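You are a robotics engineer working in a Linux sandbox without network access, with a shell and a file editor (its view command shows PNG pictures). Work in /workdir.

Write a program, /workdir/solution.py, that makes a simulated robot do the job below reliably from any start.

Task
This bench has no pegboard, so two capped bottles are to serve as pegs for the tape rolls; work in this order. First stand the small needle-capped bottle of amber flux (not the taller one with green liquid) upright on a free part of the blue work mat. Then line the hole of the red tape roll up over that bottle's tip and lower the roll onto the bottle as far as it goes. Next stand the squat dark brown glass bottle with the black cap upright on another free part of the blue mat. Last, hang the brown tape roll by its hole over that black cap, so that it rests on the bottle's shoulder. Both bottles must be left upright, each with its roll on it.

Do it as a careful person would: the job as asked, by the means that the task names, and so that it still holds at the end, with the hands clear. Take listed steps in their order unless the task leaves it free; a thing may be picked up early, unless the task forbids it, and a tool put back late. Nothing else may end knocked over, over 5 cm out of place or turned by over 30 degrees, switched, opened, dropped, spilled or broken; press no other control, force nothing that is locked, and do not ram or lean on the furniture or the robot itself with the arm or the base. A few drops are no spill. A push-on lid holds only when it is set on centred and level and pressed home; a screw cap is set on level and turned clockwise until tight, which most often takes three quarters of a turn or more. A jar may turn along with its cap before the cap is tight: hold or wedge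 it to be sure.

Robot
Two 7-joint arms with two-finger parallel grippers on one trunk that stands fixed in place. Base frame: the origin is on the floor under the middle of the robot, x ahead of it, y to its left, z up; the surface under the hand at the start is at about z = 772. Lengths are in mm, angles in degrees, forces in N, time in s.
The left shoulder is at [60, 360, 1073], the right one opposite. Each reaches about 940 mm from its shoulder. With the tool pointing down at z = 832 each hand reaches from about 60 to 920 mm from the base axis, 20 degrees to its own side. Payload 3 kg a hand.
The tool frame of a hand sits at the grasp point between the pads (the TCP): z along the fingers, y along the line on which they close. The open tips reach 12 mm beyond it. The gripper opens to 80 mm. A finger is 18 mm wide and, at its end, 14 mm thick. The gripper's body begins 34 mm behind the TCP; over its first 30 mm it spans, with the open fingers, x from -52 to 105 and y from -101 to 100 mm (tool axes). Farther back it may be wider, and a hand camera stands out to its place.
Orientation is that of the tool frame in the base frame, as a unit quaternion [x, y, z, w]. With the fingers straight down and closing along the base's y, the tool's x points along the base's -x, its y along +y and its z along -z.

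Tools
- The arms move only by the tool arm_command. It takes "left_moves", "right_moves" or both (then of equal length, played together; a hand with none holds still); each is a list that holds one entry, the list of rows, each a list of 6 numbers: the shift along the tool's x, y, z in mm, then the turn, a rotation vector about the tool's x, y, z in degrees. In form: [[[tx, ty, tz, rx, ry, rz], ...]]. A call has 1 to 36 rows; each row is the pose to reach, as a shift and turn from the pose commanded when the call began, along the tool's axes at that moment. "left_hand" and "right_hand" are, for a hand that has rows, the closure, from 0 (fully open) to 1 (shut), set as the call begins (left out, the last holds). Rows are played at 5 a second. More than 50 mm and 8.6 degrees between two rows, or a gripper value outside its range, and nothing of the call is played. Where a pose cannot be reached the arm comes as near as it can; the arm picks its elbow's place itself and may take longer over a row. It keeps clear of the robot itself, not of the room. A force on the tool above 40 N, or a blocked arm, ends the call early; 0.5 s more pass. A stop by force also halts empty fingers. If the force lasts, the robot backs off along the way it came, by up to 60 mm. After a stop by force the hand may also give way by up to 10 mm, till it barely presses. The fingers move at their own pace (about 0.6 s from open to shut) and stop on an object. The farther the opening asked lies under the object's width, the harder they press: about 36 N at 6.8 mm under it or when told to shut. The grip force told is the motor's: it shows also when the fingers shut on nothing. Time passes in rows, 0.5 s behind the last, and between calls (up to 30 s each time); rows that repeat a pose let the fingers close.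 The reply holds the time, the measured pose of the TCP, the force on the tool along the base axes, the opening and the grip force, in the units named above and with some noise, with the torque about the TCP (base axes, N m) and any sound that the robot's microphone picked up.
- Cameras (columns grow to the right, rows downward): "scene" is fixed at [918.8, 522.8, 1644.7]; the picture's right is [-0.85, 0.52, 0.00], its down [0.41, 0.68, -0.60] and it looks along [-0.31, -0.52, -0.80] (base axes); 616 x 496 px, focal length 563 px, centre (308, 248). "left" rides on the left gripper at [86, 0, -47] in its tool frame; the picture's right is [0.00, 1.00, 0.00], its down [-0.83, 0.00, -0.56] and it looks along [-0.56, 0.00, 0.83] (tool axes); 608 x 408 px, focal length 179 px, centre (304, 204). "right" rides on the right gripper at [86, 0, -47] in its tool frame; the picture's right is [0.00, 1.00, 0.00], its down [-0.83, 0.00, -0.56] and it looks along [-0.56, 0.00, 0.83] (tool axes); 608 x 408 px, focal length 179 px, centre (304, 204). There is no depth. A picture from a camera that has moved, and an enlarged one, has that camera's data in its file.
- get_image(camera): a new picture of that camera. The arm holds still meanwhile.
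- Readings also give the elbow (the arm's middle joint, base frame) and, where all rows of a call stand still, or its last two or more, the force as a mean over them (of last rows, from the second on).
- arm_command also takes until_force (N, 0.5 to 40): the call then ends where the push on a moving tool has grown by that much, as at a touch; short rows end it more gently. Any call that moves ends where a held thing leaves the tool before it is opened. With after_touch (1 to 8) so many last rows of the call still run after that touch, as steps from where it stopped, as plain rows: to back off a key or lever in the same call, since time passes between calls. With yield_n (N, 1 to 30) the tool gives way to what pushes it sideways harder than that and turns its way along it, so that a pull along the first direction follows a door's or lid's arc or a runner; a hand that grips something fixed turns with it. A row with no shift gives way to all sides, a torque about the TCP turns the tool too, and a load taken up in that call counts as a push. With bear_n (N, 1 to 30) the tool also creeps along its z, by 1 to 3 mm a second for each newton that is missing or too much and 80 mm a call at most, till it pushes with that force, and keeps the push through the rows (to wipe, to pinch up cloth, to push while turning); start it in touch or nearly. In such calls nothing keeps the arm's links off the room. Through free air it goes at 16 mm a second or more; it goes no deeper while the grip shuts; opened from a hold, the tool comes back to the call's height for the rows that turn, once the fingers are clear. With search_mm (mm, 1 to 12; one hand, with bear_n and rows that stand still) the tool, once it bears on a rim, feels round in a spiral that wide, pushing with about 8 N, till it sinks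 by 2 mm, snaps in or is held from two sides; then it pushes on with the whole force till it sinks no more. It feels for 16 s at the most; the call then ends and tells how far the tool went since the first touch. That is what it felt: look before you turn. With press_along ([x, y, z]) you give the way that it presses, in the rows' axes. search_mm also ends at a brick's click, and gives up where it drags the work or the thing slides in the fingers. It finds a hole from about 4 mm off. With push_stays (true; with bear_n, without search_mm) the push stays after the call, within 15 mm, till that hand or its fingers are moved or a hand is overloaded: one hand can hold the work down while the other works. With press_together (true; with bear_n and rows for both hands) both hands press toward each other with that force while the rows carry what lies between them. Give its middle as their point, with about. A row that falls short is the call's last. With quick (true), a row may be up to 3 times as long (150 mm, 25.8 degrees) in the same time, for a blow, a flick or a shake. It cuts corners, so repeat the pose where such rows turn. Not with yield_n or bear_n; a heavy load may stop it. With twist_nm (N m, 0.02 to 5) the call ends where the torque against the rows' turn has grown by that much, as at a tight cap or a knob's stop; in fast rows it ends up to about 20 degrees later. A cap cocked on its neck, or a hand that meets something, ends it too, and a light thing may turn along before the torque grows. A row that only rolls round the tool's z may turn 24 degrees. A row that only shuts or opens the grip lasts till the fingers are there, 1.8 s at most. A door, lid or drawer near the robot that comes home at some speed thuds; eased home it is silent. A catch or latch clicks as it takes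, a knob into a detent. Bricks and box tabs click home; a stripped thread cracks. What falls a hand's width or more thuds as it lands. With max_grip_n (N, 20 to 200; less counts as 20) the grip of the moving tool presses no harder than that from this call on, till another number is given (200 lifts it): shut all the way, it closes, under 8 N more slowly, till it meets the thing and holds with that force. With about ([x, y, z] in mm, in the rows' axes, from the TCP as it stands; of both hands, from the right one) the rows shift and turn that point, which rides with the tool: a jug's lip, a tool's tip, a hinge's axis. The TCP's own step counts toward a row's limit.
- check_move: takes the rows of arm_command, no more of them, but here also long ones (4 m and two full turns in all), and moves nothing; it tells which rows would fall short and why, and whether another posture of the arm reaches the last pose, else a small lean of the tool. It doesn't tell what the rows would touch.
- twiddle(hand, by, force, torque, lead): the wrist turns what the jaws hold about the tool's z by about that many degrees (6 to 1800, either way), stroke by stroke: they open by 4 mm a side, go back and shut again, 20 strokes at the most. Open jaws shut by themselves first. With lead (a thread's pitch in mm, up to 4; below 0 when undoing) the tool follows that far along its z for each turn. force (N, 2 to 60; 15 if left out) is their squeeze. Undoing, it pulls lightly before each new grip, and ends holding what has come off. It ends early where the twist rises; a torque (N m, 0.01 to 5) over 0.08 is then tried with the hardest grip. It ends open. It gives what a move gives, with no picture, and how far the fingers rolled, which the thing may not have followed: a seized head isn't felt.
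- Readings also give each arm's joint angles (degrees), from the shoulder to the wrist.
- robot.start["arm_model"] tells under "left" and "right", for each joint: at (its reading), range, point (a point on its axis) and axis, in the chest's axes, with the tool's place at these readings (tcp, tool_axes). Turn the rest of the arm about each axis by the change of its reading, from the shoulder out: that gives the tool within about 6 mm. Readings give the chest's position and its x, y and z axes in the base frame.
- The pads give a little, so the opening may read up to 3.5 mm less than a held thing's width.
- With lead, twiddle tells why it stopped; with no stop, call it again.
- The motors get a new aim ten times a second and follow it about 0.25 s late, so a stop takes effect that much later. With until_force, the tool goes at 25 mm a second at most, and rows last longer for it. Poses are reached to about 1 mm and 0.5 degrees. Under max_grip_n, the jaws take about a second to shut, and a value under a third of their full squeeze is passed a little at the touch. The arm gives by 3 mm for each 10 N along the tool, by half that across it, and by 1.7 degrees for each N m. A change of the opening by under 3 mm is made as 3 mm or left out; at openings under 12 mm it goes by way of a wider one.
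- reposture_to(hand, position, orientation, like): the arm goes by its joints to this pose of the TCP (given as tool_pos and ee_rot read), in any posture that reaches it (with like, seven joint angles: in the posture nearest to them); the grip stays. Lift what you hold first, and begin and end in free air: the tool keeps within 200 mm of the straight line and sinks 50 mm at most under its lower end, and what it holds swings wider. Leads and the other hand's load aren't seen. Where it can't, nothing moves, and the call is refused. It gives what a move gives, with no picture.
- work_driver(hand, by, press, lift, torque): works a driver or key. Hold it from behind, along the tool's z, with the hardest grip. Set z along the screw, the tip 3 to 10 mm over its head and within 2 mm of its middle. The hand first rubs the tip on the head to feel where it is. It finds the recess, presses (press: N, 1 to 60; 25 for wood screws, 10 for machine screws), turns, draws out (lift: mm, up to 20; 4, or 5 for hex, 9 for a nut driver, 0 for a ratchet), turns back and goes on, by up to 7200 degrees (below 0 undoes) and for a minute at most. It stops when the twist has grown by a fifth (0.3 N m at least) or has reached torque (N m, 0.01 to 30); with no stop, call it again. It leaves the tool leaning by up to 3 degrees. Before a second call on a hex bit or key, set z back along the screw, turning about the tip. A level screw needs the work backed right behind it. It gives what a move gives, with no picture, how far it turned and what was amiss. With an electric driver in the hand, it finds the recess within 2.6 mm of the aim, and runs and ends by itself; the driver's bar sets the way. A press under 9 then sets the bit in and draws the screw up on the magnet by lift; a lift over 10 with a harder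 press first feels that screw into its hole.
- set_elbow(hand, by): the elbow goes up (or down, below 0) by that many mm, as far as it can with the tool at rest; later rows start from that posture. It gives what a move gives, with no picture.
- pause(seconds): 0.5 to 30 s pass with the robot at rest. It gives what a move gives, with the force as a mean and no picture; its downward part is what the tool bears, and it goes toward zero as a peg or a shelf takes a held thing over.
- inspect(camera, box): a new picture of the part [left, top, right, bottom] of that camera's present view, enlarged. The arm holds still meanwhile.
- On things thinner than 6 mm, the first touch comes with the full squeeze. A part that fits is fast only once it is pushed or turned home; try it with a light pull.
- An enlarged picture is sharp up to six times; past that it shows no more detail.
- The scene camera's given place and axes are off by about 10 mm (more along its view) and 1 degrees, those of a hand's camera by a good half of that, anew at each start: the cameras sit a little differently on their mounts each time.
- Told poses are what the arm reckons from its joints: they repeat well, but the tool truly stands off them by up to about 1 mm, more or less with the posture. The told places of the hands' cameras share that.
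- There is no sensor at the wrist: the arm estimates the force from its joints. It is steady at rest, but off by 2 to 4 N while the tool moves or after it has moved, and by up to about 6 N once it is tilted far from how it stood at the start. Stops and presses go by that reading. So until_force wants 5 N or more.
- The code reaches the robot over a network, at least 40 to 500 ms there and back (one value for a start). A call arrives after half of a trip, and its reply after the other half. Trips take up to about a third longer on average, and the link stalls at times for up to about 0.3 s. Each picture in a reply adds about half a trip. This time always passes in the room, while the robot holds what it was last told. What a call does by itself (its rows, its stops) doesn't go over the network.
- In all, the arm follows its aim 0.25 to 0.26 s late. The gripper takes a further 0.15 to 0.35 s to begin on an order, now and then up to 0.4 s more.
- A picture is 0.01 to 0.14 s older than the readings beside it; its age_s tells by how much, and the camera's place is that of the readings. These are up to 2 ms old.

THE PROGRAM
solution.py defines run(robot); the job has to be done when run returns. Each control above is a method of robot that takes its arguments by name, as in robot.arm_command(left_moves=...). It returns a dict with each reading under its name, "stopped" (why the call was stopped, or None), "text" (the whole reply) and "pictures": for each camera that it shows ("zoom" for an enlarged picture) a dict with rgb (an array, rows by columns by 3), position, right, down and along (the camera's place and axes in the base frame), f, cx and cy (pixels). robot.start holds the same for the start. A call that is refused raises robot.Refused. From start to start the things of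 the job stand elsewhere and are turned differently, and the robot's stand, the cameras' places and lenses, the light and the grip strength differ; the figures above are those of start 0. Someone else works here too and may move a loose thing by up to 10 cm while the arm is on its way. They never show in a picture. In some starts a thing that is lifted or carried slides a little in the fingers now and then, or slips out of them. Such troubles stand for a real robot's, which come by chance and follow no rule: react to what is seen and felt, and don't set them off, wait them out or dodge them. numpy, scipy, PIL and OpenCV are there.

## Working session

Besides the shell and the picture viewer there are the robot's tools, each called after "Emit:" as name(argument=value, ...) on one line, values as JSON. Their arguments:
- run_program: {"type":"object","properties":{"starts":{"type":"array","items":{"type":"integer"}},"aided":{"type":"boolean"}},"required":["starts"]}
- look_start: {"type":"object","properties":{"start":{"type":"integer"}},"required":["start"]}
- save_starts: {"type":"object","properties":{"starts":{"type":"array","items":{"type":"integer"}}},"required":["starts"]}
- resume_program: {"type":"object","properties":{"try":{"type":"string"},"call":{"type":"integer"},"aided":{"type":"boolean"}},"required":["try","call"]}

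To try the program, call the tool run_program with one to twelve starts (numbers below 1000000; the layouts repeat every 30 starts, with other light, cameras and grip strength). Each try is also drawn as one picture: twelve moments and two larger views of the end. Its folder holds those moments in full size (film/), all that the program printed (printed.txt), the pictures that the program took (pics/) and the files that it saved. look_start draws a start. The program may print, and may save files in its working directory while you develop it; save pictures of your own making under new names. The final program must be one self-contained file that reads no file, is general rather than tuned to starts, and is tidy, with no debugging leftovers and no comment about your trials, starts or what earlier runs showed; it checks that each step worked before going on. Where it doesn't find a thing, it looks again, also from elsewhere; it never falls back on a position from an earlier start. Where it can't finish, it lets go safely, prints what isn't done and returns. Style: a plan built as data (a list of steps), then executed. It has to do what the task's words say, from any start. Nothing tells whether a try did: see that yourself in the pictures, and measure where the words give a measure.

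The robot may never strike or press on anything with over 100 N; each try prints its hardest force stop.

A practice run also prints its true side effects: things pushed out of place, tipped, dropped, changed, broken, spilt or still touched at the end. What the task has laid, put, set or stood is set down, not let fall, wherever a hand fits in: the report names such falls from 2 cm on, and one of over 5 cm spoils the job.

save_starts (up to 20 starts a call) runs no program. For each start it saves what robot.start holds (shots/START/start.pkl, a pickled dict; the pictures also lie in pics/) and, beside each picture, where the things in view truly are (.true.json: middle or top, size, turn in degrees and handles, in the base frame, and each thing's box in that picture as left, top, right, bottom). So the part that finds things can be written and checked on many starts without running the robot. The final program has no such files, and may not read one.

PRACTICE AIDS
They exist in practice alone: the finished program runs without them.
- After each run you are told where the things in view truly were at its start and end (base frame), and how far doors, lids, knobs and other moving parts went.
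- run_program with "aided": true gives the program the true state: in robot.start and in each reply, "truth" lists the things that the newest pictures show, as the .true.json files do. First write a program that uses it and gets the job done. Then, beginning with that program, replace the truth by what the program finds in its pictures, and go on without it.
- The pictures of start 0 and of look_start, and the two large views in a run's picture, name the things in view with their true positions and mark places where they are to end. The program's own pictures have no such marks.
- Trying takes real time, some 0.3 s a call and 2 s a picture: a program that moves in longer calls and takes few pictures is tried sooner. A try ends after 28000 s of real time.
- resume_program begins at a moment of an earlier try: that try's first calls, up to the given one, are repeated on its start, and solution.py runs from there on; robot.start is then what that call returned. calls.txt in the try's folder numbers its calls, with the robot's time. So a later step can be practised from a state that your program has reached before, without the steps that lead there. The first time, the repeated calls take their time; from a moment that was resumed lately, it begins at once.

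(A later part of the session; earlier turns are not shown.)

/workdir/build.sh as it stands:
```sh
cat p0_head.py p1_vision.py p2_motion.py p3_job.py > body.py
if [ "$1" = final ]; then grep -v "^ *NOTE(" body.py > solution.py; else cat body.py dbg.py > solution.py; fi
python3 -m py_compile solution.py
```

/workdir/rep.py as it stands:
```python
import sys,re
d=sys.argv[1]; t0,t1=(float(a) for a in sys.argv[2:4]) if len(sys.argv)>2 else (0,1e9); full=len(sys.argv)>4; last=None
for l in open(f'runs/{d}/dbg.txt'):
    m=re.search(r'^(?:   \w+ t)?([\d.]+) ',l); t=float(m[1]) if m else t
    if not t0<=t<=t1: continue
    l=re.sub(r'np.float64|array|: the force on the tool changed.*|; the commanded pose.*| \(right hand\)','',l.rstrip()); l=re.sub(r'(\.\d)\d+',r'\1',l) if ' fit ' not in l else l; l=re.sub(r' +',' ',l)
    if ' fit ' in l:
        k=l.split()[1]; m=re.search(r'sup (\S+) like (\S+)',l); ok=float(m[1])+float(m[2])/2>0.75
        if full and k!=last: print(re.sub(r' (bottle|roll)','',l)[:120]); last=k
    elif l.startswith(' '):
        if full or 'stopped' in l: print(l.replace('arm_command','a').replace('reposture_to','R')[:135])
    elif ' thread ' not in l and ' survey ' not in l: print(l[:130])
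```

```bash
cd /workdir && python3 rep.py 030_start35 55 260 f | cut -c1-135 | head -90
```

```text
 a t57.1 [880.2, -40.9, 812.0] gap 42.2 F [-1.0, 0.2, 1.6] q [ 14 75 11 50 -60 18 -121]
57 [7] h6 l45 fit flux [882.3 -39.9 785.3] tilt 0.0 sup 0.65 like 0.74 err [ 0.3 0.1 -0.7] ttilt 0
 a t60.8 [880.3, -40.9, 812.2] gap 19.2 F [-1.1, 0.2, 1.4] q [ 14 75 11 51 -60 18 -121]
61 [7] h6 l45 carry [640. 212. 765.] 3.9 0 [592.8 212.3 841.2 -0.4 45. ]
 a t63.7 [879.6, -40.8, 871.6] gap 19.2 F [-0.5, 0.7, 0.1] q [ 13 66 12 58 -59 19 -122]
 a t70.9 [879.8, -41.0, 872.0] gap 0.0 F [-0.9, 0.7, 1.0] q [ 10 69 22 52 -49 32 -139] stopped: TEST DROP, the held thing left the tool
 a t73.0 [879.7, -41.1, 872.0] gap 0.0 F [-1.2, 0.9, 0.9] q [ 10 69 22 53 -49 32 -138]
 a t75.2 [879.7, -41.1, 872.0] gap 41.4 F [-1.2, 1.0, 0.9] q [ 10 69 22 53 -49 32 -138]
 a t77.2 [839.9, -46.0, 929.4] gap 41.4 F [-0.3, 0.5, 1.4] q [ 6 53 22 73 -51 29 -132]
77 [8] h6 l35 fit flux [868.3 -52.8 790.2] tilt 4.1 sup 0.13 like 0.10 err [ 26.3 -17.8 12.2] ttilt 97
77 [10] h6 l35 fit flux [848.8 -16.4 799.6] tilt 3.4 sup 0.31 like 0.30 err [ 6.8 18.6 21.6] ttilt 97
77 [11] h6 l35 fit flux [ 787.1 -184.1 787.9] tilt 1.9 sup 0.11 like 0.39 err [ -54.9 -149.1 9.9] ttilt 97
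77 [12] h6 l35 fit flux [904.4 -88.8 793.7] tilt 7.9 sup 0.13 like 0.19 err [ 62.4 -53.8 15.7] ttilt 97
77 [13] h6 l35 fit flux [843.2 -35.7 779.9] tilt 98.2 sup 0.64 like 0.50 err [ 1.2 -0.7 1.9] ttilt 97
77 [13] h6 l35 step stand the flux bottle on the mat
77 [13] h6 l35 grasp 211.0 (([814. , -35.8, 781.4]), (-8.9), 15)
 R t89.1 [774.1, -29.2, 931.7] gap 41.4 F [1.3, 0.1, -0.4] q [ 25 46 1 74 -13 49 -137]
89 [14] h-9 l15 fit flux [842.8 -35.2 781.3] tilt 100.2 sup 0.60 like 0.47 err [ 0.8 -0.2 3.3] ttilt 97
 a t91.2 [798.7, -32.7, 841.0] gap 41.4 F [-0.3, -0.5, 0.5] q [ 24 59 2 65 -14 45 -138]
91 [15] h-9 l15 fit flux [843.1 -35.1 779.9] tilt 99.0 sup 0.66 like 0.47 err [ 1.1 -0.1 1.9] ttilt 97
 a t95.5 [814.9, -34.5, 789.0] gap 41.4 F [-2.4, -0.1, 4.4] q [ 23 68 2 55 -14 44 -138] stopped in row 6
 a t96.6 [814.9, -34.6, 789.2] gap 41.4 F [-2.2, -0.2, 4.0] q [ 23 68 2 55 -14 44 -138]
 a t100.3 [815.1, -34.2, 790.3] gap 0.0 F [1.9, 0.6, 4.8] q [ 23 68 2 55 -14 44 -138]
 a t102.4 [815.0, -34.2, 790.3] gap 0.0 F [1.6, 0.7, 5.0] q [ 23 68 2 55 -14 44 -138]
 a t105.2 [815.2, -33.8, 790.6] gap 41.4 F [0.0, 0.3, 1.2] q [ 23 68 2 55 -14 45 -138]
 a t107.3 [796.2, -31.2, 855.8] gap 41.4 F [-0.1, 0.0, 0.8] q [ 24 56 2 67 -15 45 -137]
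107 [16] h-9 l15 fit flux [852.6 -25.2 779.5] tilt 115.8 sup 0.23 like 0.11 err [-5.4 11.8 -7.5] ttilt 117
107 [18] h-9 l15 fit flux [ 774.9 -171.4 789. ] tilt 1.6 sup 0.13 like 0.38 err [ -83.1 -134.4 2. ] ttilt 117
107 [19] h-9 l15 fit flux [ 693.5 -129.4 789.6] tilt 2.7 sup 0.12 like 0.27 err [-164.5 -92.4 2.6] ttilt 117
107 [20] h-9 l15 fit flux [858.5 -37.8 783.3] tilt 111.2 sup 0.33 like 0.51 err [ 0.5 -0.8 -3.7] ttilt 117
107 [20] h-9 l15 step stand the flux bottle on the mat
107 [20] h-9 l15 grasp 311.0 (([856.1, -29.5, 787.4]), (-291.0), 35)
 a t126.4 [784.6, -30.0, 899.6] gap 41.4 F [-0.6, 0.0, 0.3] q [ 24 50 3 72 -15 46 -136]
 a t127.7 [784.5, -30.4, 943.8] gap 41.4 F [0.1, -0.4, 0.1] q [ 23 47 4 71 -14 50 -137]
 R t134.1 [819.4, -126.2, 934.8] gap 41.4 F [-1.3, -0.1, 0.6] q [13 45 0 78 43 45 96]
134 [21] h-291 l35 fit flux [859.4 -36. 781.7] tilt 116.4 sup 0.58 like 0.53 err [ 1.4 1. -5.3] ttilt 117
 a t136.5 [844.2, -60.1, 836.1] gap 41.4 F [0.2, 0.3, -0.2] q [ 17 64 1 58 41 42 101]
136 [22] h-291 l35 fit flux [858.2 -37.1 787.3] tilt 118.4 sup 0.56 like 0.46 err [ 0.2 -0.1 0.3] ttilt 117
 a t140.2 [855.7, -29.7, 792.6] gap 41.4 F [0.0, 0.5, 1.1] q [ 19 80 0 37 38 45 107]
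 a t143.2 [855.8, -27.0, 795.2] gap 24.8 F [1.0, 5.8, 4.5] q [ 19 80 0 37 38 45 106]
 a t145.3 [855.8, -27.1, 795.2] gap 24.8 F [1.2, 5.6, 4.5] q [ 19 80 0 37 38 45 106]
 a t148.0 [856.2, -27.9, 795.2] gap 41.4 F [-1.1, 0.5, 0.4] q [ 19 80 0 37 38 45 106]
 a t150.1 [840.9, -67.0, 849.6] gap 41.4 F [0.4, -0.3, 0.1] q [ 17 61 1 62 41 41 100]
150 [23] h-291 l35 fit flux [863.1 -35.8 787.5] tilt 128.0 sup 0.22 like 0.07 err [11.1 1.2 1.5] ttilt 115
150 [25] h-291 l35 fit flux [897. -77.9 789.7] tilt 1.0 sup 0.11 like 0.36 err [ 45. -40.9 3.7] ttilt 115
150 [26] h-291 l35 fit flux [872.1 -67.6 793.1] tilt 1.6 sup 0.16 like 0.33 err [ 20.1 -30.6 7.1] ttilt 115
150 [27] h-291 l35 fit flux [929.2 -95.1 777.3] tilt 78.5 sup 0.14 like 0.35 err [ 77.2 -58.1 -8.7] ttilt 115
150 [28] h-291 l35 fit flux [887.9 5.3 779.1] tilt 98.5 sup 0.25 like 0.31 err [35.9 42.3 -6.9] ttilt 115
150 [29] h-291 l35 fit flux [726.6 26.8 774.7] tilt 101.1 sup 0.18 like 0.31 err [-125.4 63.8 -11.3] ttilt 115
150 [30] h-291 l35 fit flux [913.6 -86.2 787.4] tilt 41.2 sup 0.20 like 0.47 err [ 61.6 -49.2 1.4] ttilt 115
 a t174.5 [831.5, -91.1, 886.4] gap 41.4 F [0.6, 0.5, 0.6] q [15 54 1 70 42 42 98]
 a t176.0 [820.8, -119.1, 945.0] gap 41.4 F [-0.6, 0.4, 0.4] q [14 45 0 77 42 45 98]
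 R t181.4 [674.3, 41.2, 944.9] gap 41.4 F [-0.7, -0.5, 0.8] q [ 36 34 1 93 -39 44 -93]
181 [31] h-23 l30 fit flux [851.3 -40.1 787.7] tilt 130.0 sup 0.38 like 0.17 err [-0.7 -3.1 1.7] ttilt 115
181 [33] h-23 l30 fit flux [ 750.9 -178.5 788.5] tilt 0.5 sup 0.09 like 0.40 err [-101.1 -141.5 2.5] ttilt 115
181 [34] h-23 l30 fit flux [ 790.5 -178.3 789.5] tilt 1.1 sup 0.09 like 0.37 err [ -61.5 -141.3 3.5] ttilt 115
181 [35] h-23 l30 fit flux [933.4 94.7 774.5] tilt 77.1 sup 0.24 like 0.42 err [ 81.4 131.7 -11.5] ttilt 115
181 [36] h-23 l30 fit flux [723.1 28.1 769.9] tilt 73.8 sup 0.33 like 0.44 err [-128.9 65.1 -16.1] ttilt 115
181 [37] h-23 l30 fit flux [ 802.2 -173. 781.7] tilt 90.8 sup 0.20 like 0.37 err [ -49.8 -136. -4.3] ttilt 115
181 [38] h-23 l30 fit flux [896.2 -79.9 790.8] tilt 36.5 sup 0.16 like 0.47 err [ 44.2 -42.9 4.8] ttilt 115
181 [39] h-23 l30 fit flux [821.1 -23.1 788.5] tilt 39.6 sup 0.25 like 0.37 err [-30.9 13.9 2.5] ttilt 115
 R t198.9 [756.3, -78.5, 944.9] gap 41.4 F [-0.6, -0.4, 1.6] q [ 19 33 3 102 -3 15 -178]
199 [40] h22 l30 fit flux [861.8 -38.1 786.7] tilt 110.3 sup 0.23 like 0.03 err [ 9.8 -1.1 0.7] ttilt 115
199 [42] h22 l30 fit flux [ 813.1 -183.6 791.9] tilt 0.1 sup 0.15 like 0.38 err [ -38.9 -146.6 5.9] ttilt 115
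199 [43] h22 l30 fit flux [ 784.6 -184.2 791. ] tilt 2.0 sup 0.14 like 0.40 err [ -67.4 -147.2 5. ] ttilt 115
199 [44] h22 l30 fit flux [819.7 -28.4 792.7] tilt 0.8 sup 0.18 like 0.22 err [-32.3 8.6 6.7] ttilt 115
199 [45] h22 l30 fit flux [904.8 114.7 777.7] tilt 74.4 sup 0.13 like 0.40 err [ 52.8 151.7 -8.3] ttilt 115
199 [46] h22 l30 fit flux [ 694. -131.7 775.1] tilt 99.7 sup 0.14 like 0.22 err [-158. -94.7 -10.9] ttilt 115
199 [47] h22 l30 fit flux [721.7 25.5 769.5] tilt 86.5 sup 0.24 like 0.40 err [-130.3 62.5 -16.5] ttilt 115
199 [48] h22 l30 fit flux [909.2 -85. 789.4] tilt 40.5 sup 0.18 like 0.40 err [ 57.2 -48. 3.4] ttilt 115
199 [49] h22 l30 fit flux [898.2 -76.7 789.7] tilt 43.6 sup 0.16 like 0.35 err [ 46.2 -39.7 3.7] ttilt 115
199 [50] h22 l30 fit flux [873.3 -8.2 788. ] tilt 50.9 sup 0.24 like 0.30 err [21.3 28.8 2. ] ttilt 115
 R t219.0 [480.1, -60.3, 1049.8] gap 41.4 F [0.0, -0.4, 0.8] q [ 41 1 2 120 -24 71 -57]
219 [51] h-70 l25 fit flux [854.1 -37.1 785.9] tilt 126.5 sup 0.39 like 0.15 err [ 2.1 -0.1 -0.1] ttilt 115
219 [53] h-70 l25 fit flux [958.2 321. 783.2] tilt 4.2 sup 0.16 like 0.44 err [106.2 358. -2.8] ttilt 115
219 [54] h-70 l25 fit flux [ 720.9 -193.2 791.4] tilt 0.5 sup 0.13 like 0.41 err [-131.1 -156.2 5.4] ttilt 115
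219 [55] h-70 l25 fit flux [938.9 337.8 796.7] tilt 0.7 sup 0.18 like 0.38 err [ 86.9 374.8 10.7] ttilt 115
219 [56] h-70 l25 fit flux [ 522.1 -385. 776.3] tilt 81.4 sup 0.14 like 0.55 err [-329.9 -348. -9.7] ttilt 115
219 [57] h-70 l25 fit flux [927.6 299.1 776.8] tilt 77.1 sup 0.22 like 0.58 err [ 75.6 336.1 -9.2] ttilt 115
219 [58] h-70 l25 fit flux [1004.5 293.2 775.6] tilt 89.4 sup 0.16 like 0.54 err [152.5 330.2 -10.4] ttilt 115
219 [59] h-70 l25 fit flux [855.7 -34.1 789. ] tilt 48.9 sup 0.23 like 0.29 err [3.7 2.9 3. ] ttilt 115
219 [60] h-70 l25 fit flux [895.2 -91.4 789.1] tilt 63.5 sup 0.15 like 0.37 err [ 43.2 -54.4 3.1] ttilt 115
219 [61] h-70 l25 fit flux [809.5 -28.4 789.6] tilt 50.5 sup 0.23 like 0.33 err [-42.5 8.6 3.6] ttilt 115
 R t250.3 [560.3, 0.2, 1020.2] gap 41.4 F [-0.3, -0.4, 1.8] q [ 39 9 2 120 -48 43 -85]
250 [62] h-20 l35 fit flux [852.1 -39.2 787.4] tilt 131.1 sup 0.49 like 0.17 err [ 0.1 -2.2 1.4] ttilt 115
250 [64] h-20 l35 fit flux [ 766.8 -341.9 792.4] tilt 1.2 sup 0.11 like 0.46 err [ -85.2 -304.9 6.4] ttilt 115
250 [65] h-20 l35 fit flux [942.6 305.6 799.6] tilt 6.0 sup 0.17 like 0.39 err [ 90.6 342.6 13.6] ttilt 115
250 [66] h-20 l35 fit flux [ 677. -337.7 793.4] tilt 4.8 sup 0.11 like 0.43 err [-175. -300.7 7.4] ttilt 115
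250 [67] h-20 l35 fit flux [933.4 304.9 775. ] tilt 88.2 sup 0.20 like 0.58 err [ 81.4 341.9 -11. ] ttilt 115
250 [68] h-20 l35 fit flux [1036.5 330. 776.8] tilt 103.7 sup 0.11 like 0.53 err [184.5 367. -9.2] ttilt 115
```

Emit:
save_starts(starts=[51,81])

```text
shots/51: start.pkl, pics/000_scene.true.json, pics/000_right.true.json, pics/000_left.true.json
shots/81: start.pkl, pics/000_scene.true.json, pics/000_right.true.json, pics/000_left.true.json
```

```bash
cd /workdir && echo '{"21":[["brown bottle",0.34,0]],"51":[["brown bottle",0.34,-35]],"81":[["brown bottle",0.34,35]]}' > drops.json
```

```text
(no output)
```

Emit:
run_program(starts=[21,51,81], aided=true)

```text
start 21: the program ran to its end; ended at 303 s after 171 calls; force stops 0; side effects: none; picture: runs/032_start21/film.png
truly, at the start (base frame, mm): flux bottle middle [882.0, -90.0, 786.0], turned -115.0 degrees; silicone work mat middle [700.0, 100.0, 763.0], turned -90.0 degrees; double sided tape roll middle [303.0, -44.0, 769.0], turned -21.0 degrees; primer bottle middle [410.0, -200.0, 775.0], turned -90.0 degrees; heat tape roll middle [467.0, -119.0, 772.0], turned -176.0 degrees; magnet pin middle [722.0, 97.0, 776.0], turned -86.0 degrees; computer mouse middle [655.0, -277.0, 792.0], turned 4.0 degrees; scroll wheel middle [679.0, -276.0, 800.0], turned to 0.0 degrees (shut 0.0, open 360.0); left mouse button middle [682.0, -289.0, 797.0], slid to -0.0 (shut 0.0, open 1.0); magnet pin middle [761.0, 125.0, 776.0], turned -86.0 degrees; phone mainboard middle [761.0, 98.0, 776.0], turned -86.0 degrees; magnet pin middle [759.0, 71.0, 776.0], turned -86.0 degrees; right mouse button middle [680.0, -263.0, 797.0], slid to -0.0 (shut 0.0, open 1.0); tweezer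 leg middle [713.0, 24.0, 767.0], turned to -0.0 degrees (shut 0.0, open 5.0); tweezers middle [709.0, 18.0, 767.0], turned -159.0 degrees; bottle cap middle [410.0, -200.0, 790.0], turned -90.0 degrees
truly, at the end (base frame, mm): flux bottle middle [639.0, 155.0, 787.0], turned -142.0 degrees; silicone work mat middle [700.0, 100.0, 763.0], turned -90.0 degrees; double sided tape roll middle [639.0, 155.0, 772.0], turned 64.0 degrees; primer bottle middle [624.0, 31.0, 778.0], turned -14.0 degrees; heat tape roll middle [624.0, 31.0, 795.0], turned -138.0 degrees; bottle cap middle [624.0, 31.0, 793.0], turned -14.0 degrees; needle cap middle [636.0, 153.0, 814.0], turned -142.0 degrees; opening card middle [680.0, -34.0, 764.0], turned -20.0 degrees; tweezer leg middle [713.0, 24.0, 767.0], turned to -0.0 degrees (shut 0.0, open 5.0); tweezers middle [709.0, 17.0, 767.0], turned -159.0 degrees; magnet pin middle [722.0, 97.0, 776.0], turned -85.0 degrees; magnet pin middle [759.0, 71.0, 776.0], turned -85.0 degrees; phone mainboard middle [761.0, 98.0, 776.0], turned -85.0 degrees; magnet pin middle [761.0, 125.0, 776.0], turned -85.0 degrees; magnet pin middle [788.0, 73.0, 776.0], turned -85.0 degrees; toothbrush middle [746.0, -91.0, 772.0], turned -4.0 degrees
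truly, parts that move: scroll wheel turns from 0 (shut) to 360 (open) degrees: 0 at the start, 0 to 0 on the way, 0 at the end; left mouse button slides from 0 (shut) to 1 (open) mm: -0 at the start, -0 to -0 on the way, -0 at the end; right mouse button slides from 0 (shut) to 1 (open) mm: -0 at the start, -0 to -0 on the way, -0 at the end; tweezer leg turns from 0 (shut) to 5 (open) degrees: -0 at the start, -0 to -0 on the way, -0 at the end; remover rod turns from 0 (shut) to 360 (open) degrees: 0 at the start, 0 to 0 on the way, 0 at the end; pgdn key slides from 0 (shut) to 2 (open) mm: -0 at the start, -0 to -0 on the way, -0 at the end; pgup key slides from 0 (shut) to 2 (open) mm: -0 at the start, -0 to -0 on the way, -0 at the end; right key slides from 0 (shut) to 2 (open) mm: -0 at the start, -0 to -0 on the way, -0 at the end
(0, 0) 38, (10, 0) 37, (-10, 0) 37, (5, 0) 37, (-5, 0) 37, (15, 0) 38, (-12, 0.5) 37, (-2, 0.5) 20, (8, 0.5) 20, (13, -0.4) 19, (3, -0.4) 18, (-7, -0.4) 18, 186 down [ 0.6 -0.2 17.6]
stand the brown bottle on the mat: stopped: TEST DROP, the held thing left the tool
hang the brown roll on the brown bottle: stopped in row 4 (right hand): the held thing left the tool; the commanded pose is now the measured one
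294 down [-0.1  0.3  5. ]
pics 44 real 1204 [('flux bo', [639.0, 155.0, 787.0], 0), ('red rol', [639.0, 155.0, 772.0], 0), ('brown b', [624.0, 31.0, 778.0], 0), ('brown r', [624.0, 31.0, 795.0], 1)]

start 51: the program ran to its end; ended at 367 s after 190 calls; force stops 0; side effects: none; picture: runs/032_start51/film.png
truly, at the start (base frame, mm): flux bottle middle [882.0, -90.0, 786.0], turned -115.0 degrees; silicone work mat middle [700.0, 100.0, 763.0], turned -90.0 degrees; double sided tape roll middle [303.0, -44.0, 769.0], turned -21.0 degrees; primer bottle middle [410.0, -200.0, 775.0], turned -90.0 degrees; heat tape roll middle [467.0, -119.0, 772.0], turned -176.0 degrees; bottle cap middle [410.0, -200.0, 790.0], turned -90.0 degrees; spare phone plug middle [498.0, 595.0, 763.0], turned 0.0 degrees; computer mouse middle [655.0, -277.0, 792.0], turned 4.0 degrees; right mouse button middle [680.0, -263.0, 797.0], slid to -0.0 (shut 0.0, open 1.0); left mouse button middle [682.0, -289.0, 797.0], slid to -0.0 (shut 0.0, open 1.0); black cable offcut middle [551.0, 477.0, 762.0]; spare charging lead middle [577.0, 513.0, 764.0]; teal cable offcut middle [587.0, 535.0, 763.0]; black charging lead middle [597.0, 699.0, 763.0]; black phone plug middle [648.0, 664.0, 763.0], turned -150.0 degrees; glue remover middle [754.0, -174.0, 788.0], turned 9.0 degrees
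truly, at the end (base frame, mm): flux bottle middle [630.0, 160.0, 787.0], turned -174.0 degrees; silicone work mat middle [700.0, 100.0, 763.0], turned -90.0 degrees; double sided tape roll middle [631.0, 161.0, 772.0], turned 67.0 degrees; primer bottle middle [621.0, 44.0, 778.0], turned -37.0 degrees; heat tape roll middle [621.0, 44.0, 794.0], turned 176.0 degrees; needle cap middle [627.0, 160.0, 814.0], turned -174.0 degrees; bottle cap middle [621.0, 44.0, 793.0], turned -37.0 degrees; hot air hose middle [652.0, 360.0, 787.0]; magnet pin middle [722.0, 97.0, 776.0], turned -85.0 degrees; tweezer leg middle [713.0, 24.0, 767.0], turned to -0.0 degrees (shut 0.0, open 5.0); opening card middle [680.0, -34.0, 764.0], turned -20.0 degrees; tweezers middle [709.0, 18.0, 767.0], turned -159.0 degrees; magnet pin middle [761.0, 125.0, 776.0], turned -85.0 degrees; black cable offcut middle [551.0, 477.0, 762.0]; phone mainboard middle [761.0, 98.0, 776.0], turned -85.0 degrees; magnet pin middle [759.0, 71.0, 776.0], turned -85.0 degrees
truly, parts that move: right mouse button slides from 0 (shut) to 1 (open) mm: -0 at the start, -0 to -0 on the way, -0 at the end; left mouse button slides from 0 (shut) to 1 (open) mm: -0 at the start, -0 to -0 on the way, -0 at the end; tweezer leg turns from 0 (shut) to 5 (open) degrees: -0 at the start, -0 to -0 on the way, -0 at the end; scroll wheel turns from 0 (shut) to 360 (open) degrees: 0 at the start, 0 to 0 on the way, 0 at the end; remover rod turns from 0 (shut) to 360 (open) degrees: 0 at the start, 0 to 0 on the way, 0 at the end; pgdn key slides from 0 (shut) to 2 (open) mm: -0 at the start, -0 to -0 on the way, -0 at the end; pgup key slides from 0 (shut) to 2 (open) mm: -0 at the start, -0 to -0 on the way, -0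 at the end; right key slides from 0 (shut) to 2 (open) mm: -0 at the start, -0 to -0 on the way, -0 at the end
(0, 0) 29, (10, 0) 30, (-10, 0) 30, (5, 0) 29, (-5, 0) 28, (15, 0) 14, (-12, 0.5) 13, (-2, 0.5) 13, (8, 0.5) 11, (13, -0.4) 11, (3, -0.4) 11, (-7, -0.4) 11, 198 down [ 0.5  0.5 10.7]
stand the brown bottle on the mat: stopped: TEST DROP, the held thing left the tool
stand the brown bottle on the mat: the fingers missed the brown bottle
337 down [-0.4  0.1 -4. ]
pics 52 real 1581 [('flux bo', [630.0, 160.0, 787.0], 0), ('red rol', [631.0, 161.0, 772.0], 0), ('brown b', [621.0, 44.0, 778.0], 0), ('brown r', [621.0, 44.0, 794.0], 0)]

start 81: the program ran to its end; ended at 279 s after 139 calls; force stops 0; side effects: none; picture: runs/032_start81/film.png
truly, at the start (base frame, mm): flux bottle middle [882.0, -90.0, 786.0], turned -115.0 degrees; silicone work mat middle [700.0, 100.0, 763.0], turned -90.0 degrees; double sided tape roll middle [303.0, -44.0, 769.0], turned -21.0 degrees; primer bottle middle [410.0, -200.0, 775.0], turned -90.0 degrees; heat tape roll middle [467.0, -119.0, 772.0], turned -176.0 degrees; magnet pin middle [722.0, 97.0, 776.0], turned -86.0 degrees; magnet pin middle [761.0, 125.0, 776.0], turned -86.0 degrees; phone mainboard middle [761.0, 98.0, 776.0], turned -86.0 degrees; magnet pin middle [759.0, 71.0, 776.0], turned -86.0 degrees; magnet pin middle [799.0, 109.0, 776.0], turned -86.0 degrees; magnet pin middle [788.0, 73.0, 776.0], turned -86.0 degrees; board holder plate middle [786.0, 93.0, 769.0], turned -105.0 degrees; tweezer leg middle [713.0, 24.0, 767.0], turned to -0.0 degrees (shut 0.0, open 5.0); tweezers middle [709.0, 18.0, 767.0], turned -159.0 degrees; needle cap middle [864.0, 27.0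, 837.0], turned -90.0 degrees; scroll wheel middle [679.0, -276.0, 800.0], turned to 0.0 degrees (shut 0.0, open 360.0)
truly, at the end (base frame, mm): flux bottle middle [637.0, 161.0, 787.0], turned -156.0 degrees; silicone work mat middle [700.0, 100.0, 763.0], turned -90.0 degrees; double sided tape roll middle [635.0, 160.0, 772.0], turned 84.0 degrees; primer bottle middle [621.0, 36.0, 778.0], turned -168.0 degrees; heat tape roll middle [621.0, 38.0, 793.0], turned -137.0 degrees; bottle cap middle [621.0, 36.0, 793.0], turned -168.0 degrees; needle cap middle [634.0, 160.0, 814.0], turned -156.0 degrees; opening card middle [680.0, -34.0, 764.0], turned -20.0 degrees; tweezer leg middle [713.0, 24.0, 767.0], turned to -0.0 degrees (shut 0.0, open 5.0); tweezers middle [709.0, 18.0, 767.0], turned -159.0 degrees; magnet pin middle [722.0, 97.0, 776.0], turned -86.0 degrees; magnet pin middle [759.0, 71.0, 776.0], turned -86.0 degrees; phone mainboard middle [761.0, 98.0, 776.0], turned -86.0 degrees; magnet pin middle [761.0, 125.0, 776.0], turned -86.0 degrees; magnet pin middle [788.0, 73.0, 776.0], turned -86.0 degrees; toothbrush middle [746.0, -91.0, 772.0], turned -4.0 degrees
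truly, parts that move: tweezer leg turns from 0 (shut) to 5 (open) degrees: -0 at the start, -0 to -0 on the way, -0 at the end; scroll wheel turns from 0 (shut) to 360 (open) degrees: 0 at the start, 0 to 0 on the way, 0 at the end; left mouse button slides from 0 (shut) to 1 (open) mm: -0 at the start, -0 to -0 on the way, -0 at the end; right mouse button slides from 0 (shut) to 1 (open) mm: -0 at the start, -0 to -0 on the way, -0 at the end; remover rod turns from 0 (shut) to 360 (open) degrees: 0 at the start, 0 to 0 on the way, 0 at the end; pgdn key slides from 0 (shut) to 2 (open) mm: -0 at the start, -0 to -0 on the way, -0 at the end; pgup key slides from 0 (shut) to 2 (open) mm: -0 at the start, -0 to -0 on the way, -0 at the end; right key slides from 0 (shut) to 2 (open) mm: -0 at the start, -0 to -0 on the way, -0 at the end
(0, 0) 31, (10, 0) -1, 128 down [ 0.4 -0.3 -1.2]
stand the brown bottle on the mat: stopped: TEST DROP, the held thing left the tool
stand the brown bottle on the mat: the fingers missed the brown bottle
270 down [ 0.3  0.4 -1.3]
pics 44 real 922 [('flux bo', [637.0, 161.0, 787.0], 0), ('red rol', [635.0, 160.0, 772.0], 0), ('brown b', [621.0, 36.0, 778.0], 0), ('brown r', [621.0, 38.0, 793.0], 8)]
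```

```bash
cd /workdir && mv drops.json drops_off.json; grep -n "thread\|down\|fit red" runs/032_start21/dbg.txt | cut -c1-150 | awk '{k=$2$3; if(k!=l)print; l=k}' | tail -22; python3 rep.py 032_start21 140 196 f | cut -c1-120 | head -34
```

```text
44:88 [12] h-83 l40 fit red roll [302.7 -43.4 769.6] tilt 0.1 sup 0.97 like 0.96 err [-0.3  0.6  0.6] ttilt 0
46:90 [13] h-83 l40 fit red roll [302.8 -43.2 769.4] tilt 0.0 sup 0.98 like 0.96 err [-0.2  0.8  0.4] ttilt 0
48:94 [14] h-83 l40 fit red roll [302.6 -43.1 769.4] tilt 0.0 sup 0.98 like 0.84 err [-0.4  0.9  0.4] ttilt 0
53:102 [15] h12 l40 fit red roll [599.2 149.8 857.1] tilt 0.6 sup 0.94 like 0.66 err [-0.8 -0.2  1.1] ttilt 1
56:105 [17] h12 l40 fit red roll [640.5 155.4 857.5] tilt 0.5 sup 0.91 like 0.88 err [-0.5 -0.6  0.5] ttilt 1
62:113 [17] h11 l40 thread (0, 0) [-0.3 -0.  37.8]
66:117 [17] h21 l40 thread (10, 0) [-0.   0.7 36.8]
70:122 [17] h1 l40 thread (-10, 0) [-0.2  0.8 36.9]
74:126 [17] h16 l40 thread (5, 0) [-0.5  0.5 36.9]
78:130 [17] h6 l40 thread (-5, 0) [-0.7  0.  37.1]
82:135 [17] h26 l40 thread (15, 0) [ 0.4  0.5 38.1]
86:140 [17] h-1 l40 thread (-12, 0.5) [-0.1  1.2 36.9]
90:148 [17] h9 l40 thread (-2, 0.5) [-0.3  1.  20.2]
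96:157 [17] h19 l40 thread (8, 0.5) [-0.9 -1.3 19.6]
102:165 [17] h24 l40 thread (13, -0.4) [ 0.2 -1.  18.9]
108:174 [17] h14 l40 thread (3, -0.4) [ 1.1  1.1 17.8]
114:182 [17] h4 l40 thread (-7, -0.4) [ 1.1 -0.6 17.8]
120:190 [18] h4 l41 fit red roll [638.7 154.7 772.3] tilt 6.9 sup 0.90 like 0.96 err [-0.3 -0.3  0.3] ttilt 0
206:294 [40] h-10 l20 down [-0.1  0.3  5. ]
212:298 [42] h-10 l20 fit red roll [638.6 156.3 771.5] tilt 0.5 sup 0.76 like 0.68 err [-0.4  1.3 -0.5] ttilt 0
 a t140.1 [636.9, 159.1, 811.6] gap 47.0 F [0.9, 1.2, 0.2] q [ 46 53 -4 84 -63 27 -81] stopped in row 6
 a t141.6 [636.8, 157.2, 815.1] gap 47.0 F [0.0, 0.5, -1.3] q [ 44 52 -4 86 -68 19 -85]
 a t142.6 [636.7, 157.6, 812.3] gap 47.0 F [0.8, 1.3, 0.2] q [ 44 52 -4 86 -68 19 -85]
 a t147.7 [636.7, 158.5, 794.9] gap 47.0 F [-0.5, 0.7, 1.7] q [ 45 54 -5 84 -70 18 -83] stopped in row 20
 a t149.9 [637.1, 158.0, 795.0] gap 47.0 F [-0.3, 1.9, 2.3] q [ 45 54 -5 84 -70 18 -83] stopped in row 7
 a t152.3 [637.6, 158.2, 794.0] gap 47.0 F [-0.6, 1.4, 0.3] q [ 45 54 -5 84 -70 18 -83] stopped in row 8
 a t153.8 [635.7, 155.3, 799.7] gap 47.0 F [-0.1, 0.9, -0.2] q [ 43 54 -5 85 -73 11 -89]
 a t154.9 [636.9, 155.8, 796.7] gap 47.0 F [-0.2, 1.4, -0.5] q [ 42 54 -5 85 -73 10 -89]
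 a t157.0 [636.2, 155.9, 794.3] gap 47.0 F [-0.3, 1.8, 0.9] q [ 43 54 -5 85 -74 10 -88] stopped in row 7
 a t159.0 [636.8, 157.3, 793.9] gap 47.0 F [-0.7, 0.6, 0.4] q [ 43 55 -5 84 -73 10 -89] stopped in row 7
 a t160.9 [636.5, 156.8, 793.6] gap 47.0 F [-0.8, 0.7, 2.0] q [ 43 55 -5 84 -73 10 -88] stopped in row 6
 a t162.2 [636.9, 155.8, 798.7] gap 47.0 F [-0.3, 0.8, -1.2] q [ 41 54 -4 85 -75 7 -93]
 a t163.3 [636.7, 155.9, 796.0] gap 47.0 F [0.4, 1.1, -1.0] q [ 41 55 -4 84 -75 7 -92]
 a t165.3 [637.4, 156.0, 793.6] gap 47.0 F [0.4, 0.3, 1.9] q [ 41 55 -4 84 -75 7 -92] stopped in row 7
 a t167.5 [637.3, 158.1, 792.5] gap 47.0 F [0.6, 0.2, 0.4] q [ 42 56 -6 83 -76 6 -90] stopped in row 8
 a t169.3 [637.7, 158.1, 792.4] gap 47.0 F [-0.4, 1.5, 1.6] q [ 42 56 -6 83 -77 5 -89] stopped in row 6
 a t170.8 [637.5, 157.4, 798.0] gap 47.0 F [0.1, 1.2, -0.6] q [ 44 54 -5 85 -72 14 -86]
 a t171.8 [637.5, 157.4, 795.5] gap 47.0 F [-0.6, 1.3, 0.0] q [ 44 54 -5 84 -72 14 -86]
 a t173.9 [638.1, 158.4, 792.5] gap 47.0 F [0.3, 1.5, 0.7] q [ 44 55 -5 84 -72 14 -85] stopped in row 7
 a t175.7 [637.5, 158.0, 792.7] gap 47.0 F [0.2, 2.2, 1.2] q [ 44 55 -5 84 -72 14 -85] stopped in row 5
 a t177.6 [637.7, 157.9, 792.6] gap 47.0 F [-0.5, 1.7, 0.9] q [ 44 55 -5 84 -72 14 -85] stopped in row 6
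 a t179.0 [636.9, 157.5, 797.4] gap 47.0 F [-0.1, 2.1, 0.1] q [ 45 54 -4 84 -66 23 -82]
 a t180.1 [638.3, 157.0, 795.5] gap 47.0 F [-0.7, 2.5, 0.0] q [ 45 54 -4 83 -66 23 -82]
 a t182.3 [638.1, 157.2, 792.5] gap 47.0 F [0.2, 1.3, 1.0] q [ 46 55 -4 83 -67 23 -82] stopped in row 8
 a t184.3 [638.3, 157.6, 792.2] gap 47.0 F [-0.1, 1.0, -0.1] q [ 46 55 -5 83 -67 23 -81] stopped in row 7
 a t185.9 [637.6, 157.6, 792.3] gap 47.0 F [-0.3, 1.5, 0.1] q [ 46 55 -4 83 -67 23 -82] stopped in row 5
186 [17] h4 l41 down [ 0.6 -0.2 17.6]
 a t188.0 [638.2, 156.7, 791.9] gap 72.2 F [0.5, 1.9, -0.7] q [ 46 55 -4 83 -67 23 -82]
 a t190.0 [592.9, 153.1, 844.6] gap 72.2 F [-0.5, 1.3, -1.4] q [ 48 43 -4 95 -68 24 -79]
190 [18] h4 l41 fit red [638.7 154.7 772.3] tilt 6.9 sup 0.90 like 0.96 err [-0.3 -0.3 0.3] ttilt 0
190 [19] h4 l41 fit flux [637.8 155.4 788.2] tilt 0.0 sup 0.62 like 0.55 err [-1.2 0.4 1.2] ttilt 0
190 [19] h4 l41 step stand the brown bottle on the mat
190 [19] h4 l41 grasp 5.1 (([ 410.7, -196. , 782. ]), (-79.9), (15.0))
 a t193.5 [563.7, 151.0, 879.5] gap 72.2 F [0.1, 0.9, -0.4] q [ 50 36 -3 102 -68 26 -78]
```

```bash
cd /workdir && ls drops.json 2>/dev/null; sh build.sh final && cp solution.py final_v2.py && grep -c NOTE solution.py; awk 'length>120{print FNR": "length}' solution.py
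```

```text
0
```

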